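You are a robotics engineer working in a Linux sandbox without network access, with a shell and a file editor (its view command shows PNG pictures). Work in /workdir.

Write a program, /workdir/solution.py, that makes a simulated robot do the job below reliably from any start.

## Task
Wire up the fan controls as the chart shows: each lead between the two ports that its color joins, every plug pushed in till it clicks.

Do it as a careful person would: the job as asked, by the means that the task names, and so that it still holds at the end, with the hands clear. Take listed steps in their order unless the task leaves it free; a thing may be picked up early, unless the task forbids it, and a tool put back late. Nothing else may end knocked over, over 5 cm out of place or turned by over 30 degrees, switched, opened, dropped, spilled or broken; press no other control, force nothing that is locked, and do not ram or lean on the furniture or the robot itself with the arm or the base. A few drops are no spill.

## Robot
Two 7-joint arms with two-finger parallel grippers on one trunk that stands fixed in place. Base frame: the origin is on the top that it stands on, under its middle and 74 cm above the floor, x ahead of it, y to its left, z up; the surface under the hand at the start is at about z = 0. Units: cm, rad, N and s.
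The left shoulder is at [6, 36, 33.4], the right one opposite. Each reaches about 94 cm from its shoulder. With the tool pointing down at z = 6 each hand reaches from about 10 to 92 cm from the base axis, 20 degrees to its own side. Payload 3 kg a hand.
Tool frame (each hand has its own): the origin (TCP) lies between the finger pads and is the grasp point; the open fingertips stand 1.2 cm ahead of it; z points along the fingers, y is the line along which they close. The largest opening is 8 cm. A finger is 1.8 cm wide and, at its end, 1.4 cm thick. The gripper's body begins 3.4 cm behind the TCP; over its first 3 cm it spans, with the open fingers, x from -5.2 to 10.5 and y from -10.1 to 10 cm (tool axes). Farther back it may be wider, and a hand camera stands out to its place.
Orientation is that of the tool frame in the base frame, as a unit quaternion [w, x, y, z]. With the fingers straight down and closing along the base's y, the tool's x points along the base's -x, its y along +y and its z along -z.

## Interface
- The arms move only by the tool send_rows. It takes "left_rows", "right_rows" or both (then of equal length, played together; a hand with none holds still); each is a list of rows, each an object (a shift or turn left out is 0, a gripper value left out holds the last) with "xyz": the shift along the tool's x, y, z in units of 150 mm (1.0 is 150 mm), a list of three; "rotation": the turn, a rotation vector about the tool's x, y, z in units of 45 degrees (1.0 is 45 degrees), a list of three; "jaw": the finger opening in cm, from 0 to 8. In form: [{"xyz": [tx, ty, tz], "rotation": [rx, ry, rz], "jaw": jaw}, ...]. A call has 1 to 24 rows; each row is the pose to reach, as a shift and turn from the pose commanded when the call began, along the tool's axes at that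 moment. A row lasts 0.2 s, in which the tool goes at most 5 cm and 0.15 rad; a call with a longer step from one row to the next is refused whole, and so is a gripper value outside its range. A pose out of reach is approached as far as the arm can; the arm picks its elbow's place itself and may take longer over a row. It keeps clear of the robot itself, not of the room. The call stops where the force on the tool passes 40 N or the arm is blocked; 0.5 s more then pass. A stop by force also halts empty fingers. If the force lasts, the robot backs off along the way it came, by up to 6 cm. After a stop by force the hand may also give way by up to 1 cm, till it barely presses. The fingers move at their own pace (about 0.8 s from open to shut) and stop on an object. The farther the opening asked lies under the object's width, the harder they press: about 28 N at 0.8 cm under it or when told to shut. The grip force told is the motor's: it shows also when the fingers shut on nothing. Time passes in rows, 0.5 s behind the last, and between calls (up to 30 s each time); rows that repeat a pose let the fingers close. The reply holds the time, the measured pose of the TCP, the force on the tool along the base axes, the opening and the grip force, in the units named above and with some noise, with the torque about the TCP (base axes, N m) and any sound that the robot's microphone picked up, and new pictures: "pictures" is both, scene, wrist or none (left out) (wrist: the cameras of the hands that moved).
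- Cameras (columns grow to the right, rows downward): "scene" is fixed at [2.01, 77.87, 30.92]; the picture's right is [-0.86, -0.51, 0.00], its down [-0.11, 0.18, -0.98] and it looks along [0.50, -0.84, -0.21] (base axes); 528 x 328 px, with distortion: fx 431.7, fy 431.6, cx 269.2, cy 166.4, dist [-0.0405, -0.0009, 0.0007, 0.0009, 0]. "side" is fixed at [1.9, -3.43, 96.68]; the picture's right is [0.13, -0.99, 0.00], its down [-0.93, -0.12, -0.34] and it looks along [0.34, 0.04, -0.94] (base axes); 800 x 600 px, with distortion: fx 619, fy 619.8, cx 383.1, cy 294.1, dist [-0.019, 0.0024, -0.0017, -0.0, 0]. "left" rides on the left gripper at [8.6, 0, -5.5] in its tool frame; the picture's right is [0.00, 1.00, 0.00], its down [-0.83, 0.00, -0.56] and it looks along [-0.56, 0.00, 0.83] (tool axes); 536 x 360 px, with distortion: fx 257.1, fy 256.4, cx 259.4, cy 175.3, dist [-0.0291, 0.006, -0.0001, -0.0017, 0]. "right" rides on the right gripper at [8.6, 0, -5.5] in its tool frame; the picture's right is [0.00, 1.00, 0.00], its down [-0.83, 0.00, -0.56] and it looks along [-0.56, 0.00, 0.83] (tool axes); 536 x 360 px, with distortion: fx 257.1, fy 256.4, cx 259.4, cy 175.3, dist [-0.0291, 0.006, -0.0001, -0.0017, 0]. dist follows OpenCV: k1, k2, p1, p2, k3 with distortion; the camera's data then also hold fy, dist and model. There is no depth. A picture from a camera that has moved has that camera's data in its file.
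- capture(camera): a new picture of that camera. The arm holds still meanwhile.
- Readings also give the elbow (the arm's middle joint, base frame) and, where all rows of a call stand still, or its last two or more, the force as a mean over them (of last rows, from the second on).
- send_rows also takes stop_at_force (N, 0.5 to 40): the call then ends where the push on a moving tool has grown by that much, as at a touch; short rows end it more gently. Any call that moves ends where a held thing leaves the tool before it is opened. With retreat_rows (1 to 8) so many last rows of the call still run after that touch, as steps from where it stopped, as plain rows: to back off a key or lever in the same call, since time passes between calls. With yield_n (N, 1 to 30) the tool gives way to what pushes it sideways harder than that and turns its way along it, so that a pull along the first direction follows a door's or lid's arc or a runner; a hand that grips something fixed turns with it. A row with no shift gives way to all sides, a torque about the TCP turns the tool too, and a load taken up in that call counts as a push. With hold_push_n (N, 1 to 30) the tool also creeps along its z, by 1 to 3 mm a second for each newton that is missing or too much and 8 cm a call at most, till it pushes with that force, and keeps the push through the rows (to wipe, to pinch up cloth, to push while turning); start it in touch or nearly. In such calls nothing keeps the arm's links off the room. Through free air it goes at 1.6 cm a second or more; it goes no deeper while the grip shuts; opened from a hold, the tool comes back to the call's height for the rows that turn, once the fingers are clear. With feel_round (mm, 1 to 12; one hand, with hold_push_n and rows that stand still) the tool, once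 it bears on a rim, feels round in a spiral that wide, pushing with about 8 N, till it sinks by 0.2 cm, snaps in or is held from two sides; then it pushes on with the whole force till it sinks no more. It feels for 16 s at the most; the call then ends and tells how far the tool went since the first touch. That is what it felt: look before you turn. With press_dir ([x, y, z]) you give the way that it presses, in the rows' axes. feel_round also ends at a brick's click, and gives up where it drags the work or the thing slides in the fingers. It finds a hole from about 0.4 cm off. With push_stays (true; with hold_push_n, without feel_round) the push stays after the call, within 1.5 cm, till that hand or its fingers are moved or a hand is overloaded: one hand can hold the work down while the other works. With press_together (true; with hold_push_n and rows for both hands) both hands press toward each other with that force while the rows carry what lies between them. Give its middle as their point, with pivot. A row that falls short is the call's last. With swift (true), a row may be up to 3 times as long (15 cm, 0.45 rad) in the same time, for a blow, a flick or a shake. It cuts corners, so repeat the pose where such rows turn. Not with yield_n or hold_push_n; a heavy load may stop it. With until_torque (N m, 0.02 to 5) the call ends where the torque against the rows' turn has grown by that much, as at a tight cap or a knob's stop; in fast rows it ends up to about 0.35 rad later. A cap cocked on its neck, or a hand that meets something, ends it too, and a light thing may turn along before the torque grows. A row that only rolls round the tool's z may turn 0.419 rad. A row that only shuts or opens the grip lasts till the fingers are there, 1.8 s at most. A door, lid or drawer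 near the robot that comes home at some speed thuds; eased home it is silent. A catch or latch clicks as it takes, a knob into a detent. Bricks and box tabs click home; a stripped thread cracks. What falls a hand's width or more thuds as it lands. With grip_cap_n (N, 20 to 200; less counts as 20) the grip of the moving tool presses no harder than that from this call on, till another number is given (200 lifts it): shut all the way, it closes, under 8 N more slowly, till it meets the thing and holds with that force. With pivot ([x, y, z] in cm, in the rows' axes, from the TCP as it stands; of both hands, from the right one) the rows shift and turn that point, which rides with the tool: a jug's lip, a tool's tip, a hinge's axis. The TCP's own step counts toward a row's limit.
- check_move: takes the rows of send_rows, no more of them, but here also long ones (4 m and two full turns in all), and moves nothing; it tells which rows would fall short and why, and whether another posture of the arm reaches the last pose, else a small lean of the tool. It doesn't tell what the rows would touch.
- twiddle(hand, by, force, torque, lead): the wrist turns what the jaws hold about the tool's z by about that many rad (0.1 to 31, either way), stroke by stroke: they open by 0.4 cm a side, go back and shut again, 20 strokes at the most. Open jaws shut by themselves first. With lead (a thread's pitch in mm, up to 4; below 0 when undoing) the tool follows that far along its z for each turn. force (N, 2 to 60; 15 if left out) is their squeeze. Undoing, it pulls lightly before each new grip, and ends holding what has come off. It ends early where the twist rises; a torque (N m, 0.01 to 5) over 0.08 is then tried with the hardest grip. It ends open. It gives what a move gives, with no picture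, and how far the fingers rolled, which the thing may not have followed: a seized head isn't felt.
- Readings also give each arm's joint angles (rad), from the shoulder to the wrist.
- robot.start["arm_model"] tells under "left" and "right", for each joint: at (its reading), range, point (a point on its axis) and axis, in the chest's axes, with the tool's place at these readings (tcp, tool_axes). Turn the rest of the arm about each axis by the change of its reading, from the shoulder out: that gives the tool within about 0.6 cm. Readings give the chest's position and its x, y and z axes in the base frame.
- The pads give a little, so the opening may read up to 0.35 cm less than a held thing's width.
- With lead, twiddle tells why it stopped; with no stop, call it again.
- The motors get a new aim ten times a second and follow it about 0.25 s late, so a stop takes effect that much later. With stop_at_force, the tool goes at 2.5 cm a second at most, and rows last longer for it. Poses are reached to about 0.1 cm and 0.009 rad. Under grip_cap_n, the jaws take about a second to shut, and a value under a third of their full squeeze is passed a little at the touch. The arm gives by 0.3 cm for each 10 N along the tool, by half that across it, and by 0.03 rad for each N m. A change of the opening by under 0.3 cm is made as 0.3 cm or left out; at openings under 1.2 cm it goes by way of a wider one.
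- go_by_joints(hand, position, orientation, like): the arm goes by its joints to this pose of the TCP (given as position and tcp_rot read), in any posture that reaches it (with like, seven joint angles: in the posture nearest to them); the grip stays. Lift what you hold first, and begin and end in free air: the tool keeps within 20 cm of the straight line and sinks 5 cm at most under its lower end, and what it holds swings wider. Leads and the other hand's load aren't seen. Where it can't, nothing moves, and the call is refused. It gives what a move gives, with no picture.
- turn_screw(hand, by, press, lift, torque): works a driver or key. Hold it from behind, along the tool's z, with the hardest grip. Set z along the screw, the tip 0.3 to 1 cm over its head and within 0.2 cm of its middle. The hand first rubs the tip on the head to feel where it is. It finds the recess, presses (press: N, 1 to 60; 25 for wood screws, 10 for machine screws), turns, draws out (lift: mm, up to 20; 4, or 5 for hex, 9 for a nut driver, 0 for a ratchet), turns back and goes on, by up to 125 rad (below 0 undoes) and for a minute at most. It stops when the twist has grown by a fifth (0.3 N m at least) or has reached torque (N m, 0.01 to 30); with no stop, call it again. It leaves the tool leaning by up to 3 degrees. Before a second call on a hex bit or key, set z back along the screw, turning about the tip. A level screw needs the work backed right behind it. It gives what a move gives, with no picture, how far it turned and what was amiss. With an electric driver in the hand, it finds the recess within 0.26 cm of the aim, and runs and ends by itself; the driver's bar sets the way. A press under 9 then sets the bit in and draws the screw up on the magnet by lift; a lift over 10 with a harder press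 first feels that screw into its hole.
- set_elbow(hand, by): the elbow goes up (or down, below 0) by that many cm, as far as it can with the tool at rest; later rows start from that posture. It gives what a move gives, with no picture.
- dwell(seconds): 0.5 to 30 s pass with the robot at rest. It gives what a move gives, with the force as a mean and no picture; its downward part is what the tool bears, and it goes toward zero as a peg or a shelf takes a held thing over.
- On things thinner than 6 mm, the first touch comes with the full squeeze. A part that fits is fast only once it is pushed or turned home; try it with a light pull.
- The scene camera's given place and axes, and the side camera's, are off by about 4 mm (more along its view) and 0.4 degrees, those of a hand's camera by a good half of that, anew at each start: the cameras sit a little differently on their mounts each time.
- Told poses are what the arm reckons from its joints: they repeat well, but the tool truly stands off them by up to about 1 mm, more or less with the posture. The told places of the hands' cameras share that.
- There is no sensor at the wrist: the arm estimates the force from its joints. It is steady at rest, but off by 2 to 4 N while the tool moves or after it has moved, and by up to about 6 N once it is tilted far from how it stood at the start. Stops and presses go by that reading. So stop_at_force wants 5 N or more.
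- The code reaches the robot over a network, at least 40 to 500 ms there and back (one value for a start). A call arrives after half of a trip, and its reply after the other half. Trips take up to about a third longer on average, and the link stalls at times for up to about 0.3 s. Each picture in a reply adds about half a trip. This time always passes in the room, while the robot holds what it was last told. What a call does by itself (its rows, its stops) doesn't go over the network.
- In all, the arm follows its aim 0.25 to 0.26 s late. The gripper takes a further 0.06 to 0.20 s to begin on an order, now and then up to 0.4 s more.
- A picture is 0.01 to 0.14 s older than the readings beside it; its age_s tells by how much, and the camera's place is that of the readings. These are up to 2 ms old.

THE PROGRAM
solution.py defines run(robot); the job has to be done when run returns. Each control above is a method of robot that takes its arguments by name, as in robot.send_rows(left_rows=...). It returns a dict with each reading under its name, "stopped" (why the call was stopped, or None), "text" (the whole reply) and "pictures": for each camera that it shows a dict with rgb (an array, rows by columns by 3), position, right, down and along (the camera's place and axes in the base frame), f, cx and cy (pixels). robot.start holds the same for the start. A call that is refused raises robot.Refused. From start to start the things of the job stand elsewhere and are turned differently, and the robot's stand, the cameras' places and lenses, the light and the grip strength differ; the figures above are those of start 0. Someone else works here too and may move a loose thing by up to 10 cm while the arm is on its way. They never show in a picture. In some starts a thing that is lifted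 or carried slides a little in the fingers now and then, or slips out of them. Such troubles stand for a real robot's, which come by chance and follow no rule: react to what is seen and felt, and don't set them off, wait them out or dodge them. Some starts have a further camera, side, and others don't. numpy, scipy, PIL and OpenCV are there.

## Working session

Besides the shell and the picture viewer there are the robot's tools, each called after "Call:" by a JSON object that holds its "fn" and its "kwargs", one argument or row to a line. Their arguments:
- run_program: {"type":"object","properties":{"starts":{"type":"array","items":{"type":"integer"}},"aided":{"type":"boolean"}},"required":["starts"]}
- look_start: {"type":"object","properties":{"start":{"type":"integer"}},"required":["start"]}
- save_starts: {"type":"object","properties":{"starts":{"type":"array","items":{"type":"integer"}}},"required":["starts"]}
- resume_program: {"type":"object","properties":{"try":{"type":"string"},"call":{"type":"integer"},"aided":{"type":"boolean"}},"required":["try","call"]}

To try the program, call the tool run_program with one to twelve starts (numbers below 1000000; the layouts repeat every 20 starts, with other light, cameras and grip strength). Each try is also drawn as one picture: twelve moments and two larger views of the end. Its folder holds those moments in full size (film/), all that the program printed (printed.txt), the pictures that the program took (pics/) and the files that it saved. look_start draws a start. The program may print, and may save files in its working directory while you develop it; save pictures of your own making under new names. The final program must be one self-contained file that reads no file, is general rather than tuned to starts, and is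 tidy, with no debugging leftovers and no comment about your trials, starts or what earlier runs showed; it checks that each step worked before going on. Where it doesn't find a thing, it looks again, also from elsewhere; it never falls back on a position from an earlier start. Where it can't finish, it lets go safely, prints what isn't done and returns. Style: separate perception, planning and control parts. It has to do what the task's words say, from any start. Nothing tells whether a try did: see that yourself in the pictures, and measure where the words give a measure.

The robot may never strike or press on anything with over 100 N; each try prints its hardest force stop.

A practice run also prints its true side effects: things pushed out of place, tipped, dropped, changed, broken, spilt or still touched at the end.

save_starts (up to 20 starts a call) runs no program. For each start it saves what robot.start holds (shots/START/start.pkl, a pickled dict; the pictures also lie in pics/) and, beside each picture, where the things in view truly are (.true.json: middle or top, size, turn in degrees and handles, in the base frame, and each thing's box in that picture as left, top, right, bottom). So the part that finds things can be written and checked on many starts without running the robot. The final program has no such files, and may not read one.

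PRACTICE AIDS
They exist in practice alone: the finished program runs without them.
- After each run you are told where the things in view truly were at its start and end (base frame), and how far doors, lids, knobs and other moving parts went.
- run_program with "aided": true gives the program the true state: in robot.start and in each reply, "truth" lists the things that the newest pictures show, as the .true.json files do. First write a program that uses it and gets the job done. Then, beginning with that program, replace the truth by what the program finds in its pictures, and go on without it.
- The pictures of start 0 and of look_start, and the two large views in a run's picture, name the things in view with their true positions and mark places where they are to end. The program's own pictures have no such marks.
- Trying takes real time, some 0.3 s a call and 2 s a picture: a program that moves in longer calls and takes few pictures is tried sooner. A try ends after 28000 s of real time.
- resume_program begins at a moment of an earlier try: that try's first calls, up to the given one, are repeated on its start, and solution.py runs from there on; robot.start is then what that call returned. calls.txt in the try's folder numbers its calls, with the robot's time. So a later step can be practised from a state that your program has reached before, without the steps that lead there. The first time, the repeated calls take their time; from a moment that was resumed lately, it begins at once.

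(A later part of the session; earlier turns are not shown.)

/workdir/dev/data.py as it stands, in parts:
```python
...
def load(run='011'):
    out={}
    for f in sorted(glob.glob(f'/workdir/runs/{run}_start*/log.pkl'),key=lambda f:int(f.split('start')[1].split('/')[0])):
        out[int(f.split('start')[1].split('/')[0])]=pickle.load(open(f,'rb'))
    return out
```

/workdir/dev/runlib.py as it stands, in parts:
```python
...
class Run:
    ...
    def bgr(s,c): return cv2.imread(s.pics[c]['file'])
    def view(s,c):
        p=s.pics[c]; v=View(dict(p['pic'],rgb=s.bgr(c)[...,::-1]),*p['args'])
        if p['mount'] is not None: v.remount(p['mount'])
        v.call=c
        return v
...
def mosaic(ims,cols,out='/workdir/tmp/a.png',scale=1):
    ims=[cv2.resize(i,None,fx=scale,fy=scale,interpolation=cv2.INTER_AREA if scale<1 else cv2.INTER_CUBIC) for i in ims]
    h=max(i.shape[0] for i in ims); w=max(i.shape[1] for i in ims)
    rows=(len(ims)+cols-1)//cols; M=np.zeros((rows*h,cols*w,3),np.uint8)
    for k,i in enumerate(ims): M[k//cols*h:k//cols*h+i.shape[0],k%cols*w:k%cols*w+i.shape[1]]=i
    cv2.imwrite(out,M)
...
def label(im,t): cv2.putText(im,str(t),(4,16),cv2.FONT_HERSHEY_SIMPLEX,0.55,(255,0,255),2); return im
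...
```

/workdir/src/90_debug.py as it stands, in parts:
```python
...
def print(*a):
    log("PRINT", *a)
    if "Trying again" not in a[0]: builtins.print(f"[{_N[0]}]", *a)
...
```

View /workdir/tmp/a.png

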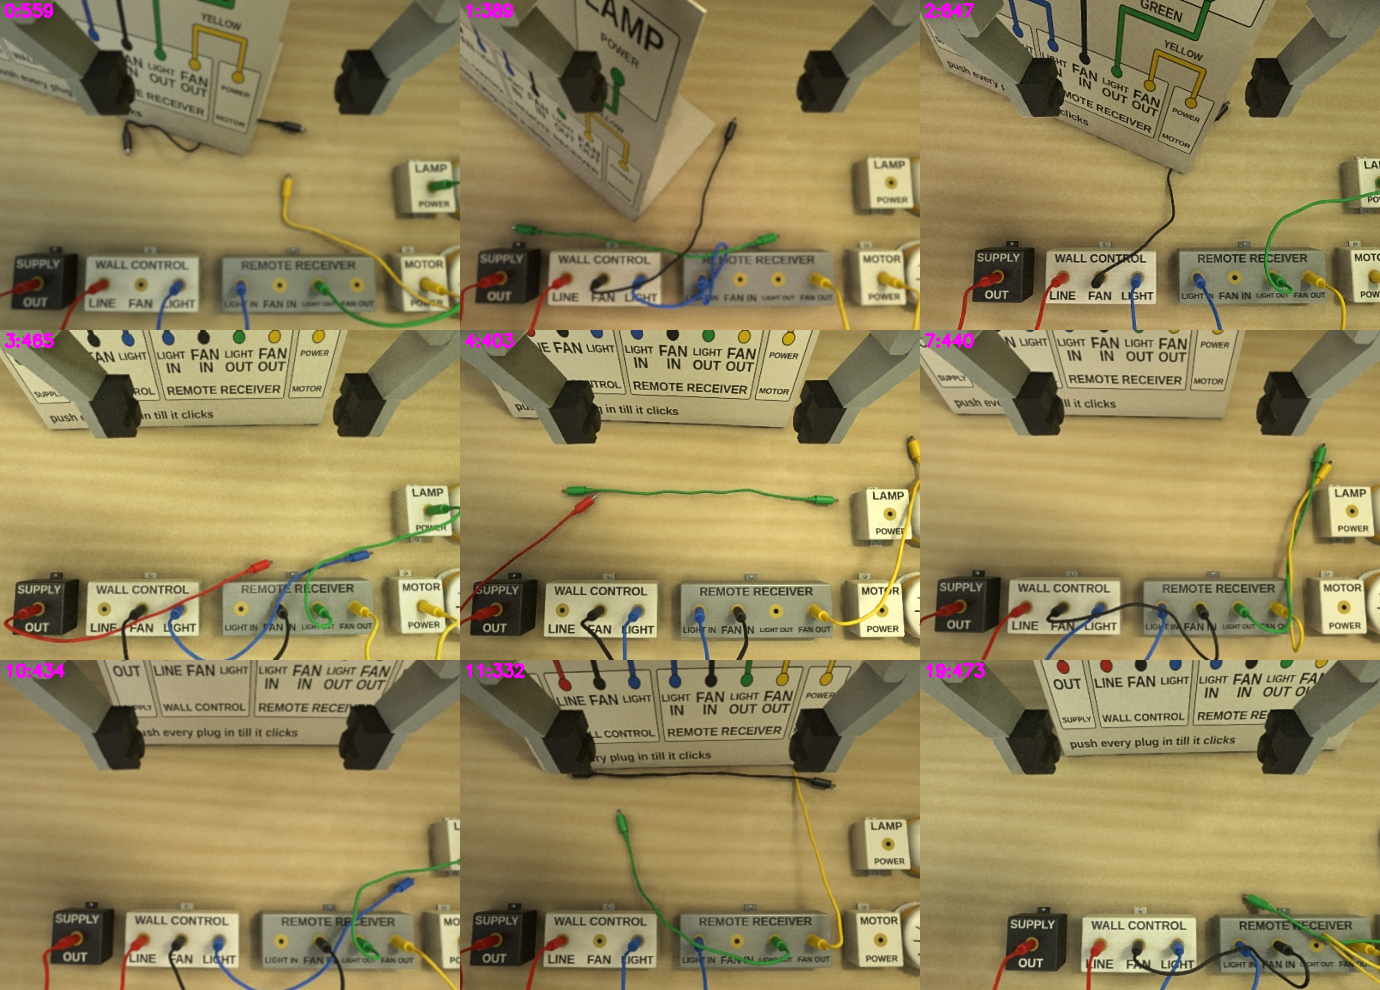

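View /workdir/start0/pics/000_side.png

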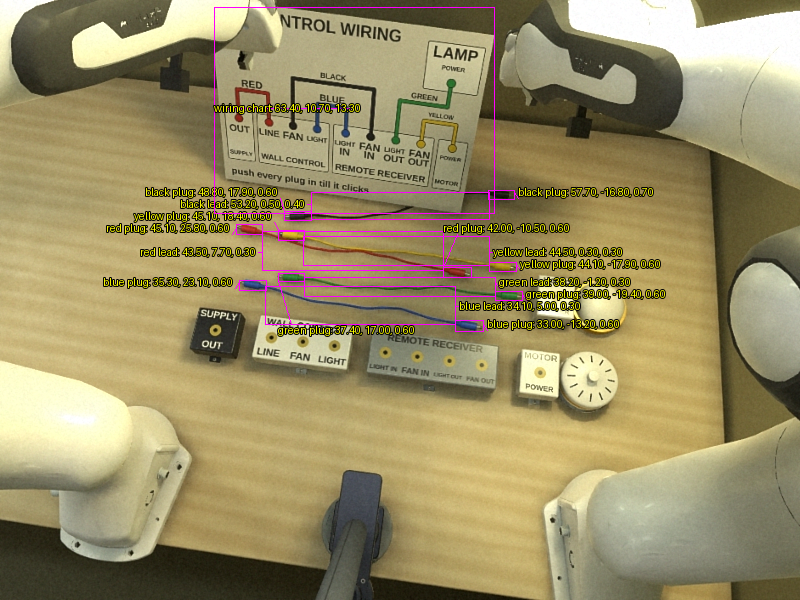

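```bash
cd /workdir && ls shots | tr '\n' ' '; ls shots/0 shots/0/pics; cat dev/lib.py; python - <<'E'
import json,glob
t=json.load(open(glob.glob('/workdir/shots/1/pics/*scene.true.json')[0]))
t=t if isinstance(t,list) else t.get('things',t)
for x in t[:4]+t[-3:]: print(x)
E
ls runs | tr '\n' ' '
```

```text
0 1 10 11 12 13 14 15 16 17 18 19 2 3 4 5 6 7 8 9 shots/0:
pics
start.pkl

shots/0/pics:
000_left.json
000_left.png
000_left.true.json
000_right.json
000_right.png
000_right.true.json
000_scene.json
000_scene.png
000_scene.true.json
000_side.json
000_side.png
000_side.true.json
import sys,time,pickle,json,glob,os
sys.path.insert(0,'/workdir/dev')
exec(''.join(open('/workdir/src/'+f).read() for f in ('00_head.py','10_perception.py','20_planning.py','30_control.py')))
np.set_printoptions(precision=2,suppress=True,linewidth=220)
{'name': 'blue lead', 'centre': [40.0, -6.1, 0.3], 'corners': [[35.1, 9.1, 0.6], [45.6, -21.2, 0.6], [45.6, -21.2, 0.6], [35.1, 9.1, 0.6]], 'top_z': 0.7, 'box': [219, 148, 251, 219]}
{'name': 'blue plug', 'centre': [34.6, 11.1, 0.6], 'size': [1.3, 1.3, 4.6], 'yaw': -168.0, 'tilt': 90, 'foot_top_z': [-0.1, 1.4], 'box': [250, 219, 257, 233]}
{'name': 'blue plug', 'centre': [46.2, -23.1, 0.6], 'size': [1.3, 1.3, 4.6], 'yaw': 18.0, 'tilt': 90, 'foot_top_z': [-0.1, 1.4], 'box': [216, 140, 222, 149]}
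{'name': 'green lead', 'centre': [36.8, 8.8, 0.3], 'corners': [[34.9, 24.8, 0.6], [38.8, -7.1, 0.8], [38.8, -7.1, 0.8], [34.9, 24.8, 0.6]], 'top_z': 0.8, 'box': [239, 177, 251, 274]}
{'name': 'black plug', 'centre': [49.0, 8.1, 0.7], 'size': [1.3, 1.3, 4.6], 'yaw': 10.0, 'tilt': 90, 'foot_top_z': [-0.2, 1.5], 'box': [189, 210, 195, 224]}
{'name': 'black plug', 'centre': [55.3, -27.4, 0.6], 'size': [1.3, 1.3, 4.6], 'yaw': -177.0, 'tilt': 90, 'foot_top_z': [-0.2, 1.5], 'box': [188, 133, 193, 142]}
{'name': 'wiring chart', 'centre': [62.3, 4.7, 13.3], 'size': [42.0, 19.3, 26.5], 'yaw': -88.0, 'tilt': 0, 'foot_top_z': [0.0, 26.5], 'box': [42, 116, 191, 281]}
002_start0 003_start0 004_start0 005_start0 006_start0 007_start0 008_start0 009_start0 011_start1 011_start11 011_start14 011_start16 011_start19 011_start3 011_start4 011_start5 011_start6 011_start9 012_start0 012_start12 013_start0 013_start12 013_start4 014_start12 014_start17 014_start4 014_start8 015_start4 016_start0 016_start1 016_start10 016_start11 016_start14 016_start19 016_start2 016_start3 016_start4 016_start6 016_start7 016_start8 
```

```bash
cd /workdir && python - <<'E'
import json,glob,numpy as np
for n in range(20):
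    T={}
    for f in glob.glob(f'/workdir/shots/{n}/pics/*.true.json'):
        t=json.load(open(f)); t=t if isinstance(t,list) else t['things']
        for x in t: T[(x['name'],tuple(x['centre']))]=x
    ch=[x for x in T.values() if 'chart' in x['name']][0]
    yaw=np.radians(ch['yaw']+90); a=np.array([np.cos(yaw),np.sin(yaw)]); l=np.array([-a[1],a[0]])
    foot=np.array(ch['centre'][:2])-9.65*a
    s=f"{n:2d} foot({foot[0]:.1f},{foot[1]:.1f}) {np.degrees(yaw):.0f} corner({(foot-21*l)[0]:.0f},{(foot-21*l)[1]:.0f}) "
    for c in ('black','yellow','red','green','blue'):
        P=sorted([x['centre'] for x in T.values() if x['name']==c+' plug'],key=lambda p:p[1])
        if c=='black': s+=' rel '+' '.join(f"({(np.array(p[:2])-foot)@a:.1f},{(np.array(p[:2])-foot)@l:.0f})" for p in P)
        s+=f" {c[:3]} "+''.join(f"({p[0]:.0f},{p[1]:.0f})" for p in P)
    print(s)
E
cd dev; python - <<'E'
from runlib import *
ims=[]
for n in (0,1,2,11,8,10):
    r=Run(f'016_start{n}'); st=r.states[min(r.states)]
    V=[r.view(c) for c in st['views']]
    k=min(range(len(V)),key=lambda i:V[i].origin[1])
    ims.append(label(r.bgr(st['views'][k])[::-1,::-1][0:330,40:500].copy(),f"{n}:{st['call']}"))
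mosaic(ims,3)
E
```

```text
 0 foot(53.8,11.0) -2 corner(53,-10)  rel (4.9,-28) (-5.2,7) bla (58,-17)(49,18) yel (44,-18)(45,18) red (42,-10)(45,26) gre (39,-19)(37,17) blu (33,-13)(35,23)
 1 foot(52.7,4.4) 2 corner(53,-17)  rel (1.5,-32) (-3.5,4) bla (55,-27)(49,8) yel (45,-12)(40,24) red (41,-19)(42,18) gre (39,-9)(35,27) blu (46,-23)(35,11)
 2 foot(53.5,4.4) -1 corner(53,-17)  rel (2.3,-29) (-5.2,7) bla (55,-24)(48,11) yel (45,-16)(45,21) red (43,-22)(43,14) gre (38,-23)(39,14) blu (34,-21)(35,16)
 3 foot(52.5,8.1) 0 corner(52,-13)  rel (-4.2,-37) (-3.4,-1) bla (48,-29)(49,7) yel (52,-25)(44,10) red (41,-16)(43,21) gre (46,-7)(40,27) blu (32,-17)(34,19)
 4 foot(53.3,7.3) -3 corner(52,-14)  rel (-4.0,-19) (-5.4,17) bla (48,-12)(49,25) yel (47,-27)(46,10) red (41,-12)(37,24) gre (37,-19)(38,17) blu (34,-17)(33,19)
 5 foot(52.6,5.7) 1 corner(53,-15)  rel (-4.5,-15) (-8.7,21) bla (48,-9)(44,27) yel (42,-16)(45,19) red (46,-25)(43,11) gre (39,-16)(38,20) blu (35,-14)(34,22)
 6 foot(53.1,13.8) -2 corner(52,-7)  rel (-6.6,-42) (-3.4,-6) bla (45,-28)(49,8) yel (46,-5)(42,30) red (41,-20)(42,17) gre (33,-23)(37,13) blu (32,-14)(35,22)
 7 foot(54.1,10.9) -1 corner(54,-10)  rel (-1.7,-26) (-6.6,10) bla (52,-15)(48,21) yel (45,-25)(44,12) red (43,-10)(40,26) gre (48,-24)(39,11) blu (36,-11)(34,25)
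 8 foot(53.6,9.1) -2 corner(53,-12)  rel (0.9,-33) (-3.5,3) bla (53,-24)(50,12) yel (49,-24)(46,12) red (43,-17)(43,19) gre (39,-14)(38,22) blu (35,-15)(35,22)
 9 foot(53.4,-1.5) 3 corner(54,-22)  rel (-4.9,-14) (-2.6,23) bla (49,-15)(50,21) yel (46,-11)(46,26) red (42,-8)(35,26) gre (38,-17)(41,19) blu (34,-17)(35,19)
10 foot(54.4,-3.8) 0 corner(54,-25)  rel (-7.6,-19) (-3.6,16) bla (47,-23)(51,12) yel (55,-32)(45,2) red (43,-22)(43,14) gre (39,-18)(38,18) blu (32,-22)(33,14)
11 foot(53.9,6.3) 2 corner(55,-15)  rel (-4.5,-21) (-4.1,15) bla (50,-15)(49,21) yel (61,-17)(46,13) red (43,-14)(41,23) gre (39,-13)(38,23) blu (36,-14)(33,22)
12 foot(52.7,-0.6) -1 corner(52,-22)  rel (-2.6,-17) (-3.2,20) bla (50,-17)(50,19) yel (46,-17)(46,19) red (43,-17)(43,19) gre (40,-11)(40,26) blu (33,-17)(34,19)
13 foot(53.8,8.1) -2 corner(53,-13)  rel (-3.2,-36) (-5.9,-0) bla (49,-28)(48,8) yel (41,-23)(48,12) red (44,-16)(44,20) gre (40,-16)(39,20) blu (34,-21)(35,15)
14 foot(53.1,7.6) 2 corner(54,-13)  rel (-4.1,-25) (-2.8,12) bla (50,-17)(50,19) yel (46,-16)(46,21) red (41,-15)(39,21) gre (46,-27)(22,-5) blu (33,-16)(34,21)
15 foot(54.0,0.7) 0 corner(54,-20)  rel (-4.8,-18) (-3.5,18) bla (49,-17)(50,19) yel (53,-28)(45,8) red (43,-10)(43,26) gre (39,-17)(39,19) blu (36,-15)(33,22)
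16 foot(52.5,7.5) 0 corner(52,-14)  rel (-8.4,-21) (-5.9,15) bla (44,-13)(47,23) yel (50,-26)(44,10) red (42,-16)(42,21) gre (33,-19)(38,17) blu (33,-10)(34,26)
17 foot(53.1,9.0) 1 corner(53,-12)  rel (-6.5,-26) (-5.2,10) bla (47,-17)(48,19) yel (50,-24)(46,12) red (42,-15)(43,22) gre (37,-14)(39,22) blu (34,-15)(35,21)
18 foot(53.4,10.3) 2 corner(54,-11)  rel (-2.2,-31) (-4.1,6) bla (52,-20)(49,16) yel (46,-10)(40,26) red (32,-6)(34,30) gre (38,-19)(38,18) blu (34,-13)(35,20)
19 foot(53.8,-6.7) 2 corner(54,-28)  rel (-6.1,-13) (-3.3,23) bla (48,-20)(50,17) yel (44,-19)(39,16) red (43,-27)(43,9) gre (40,-28)(35,8) blu (33,-24)(34,13)
```

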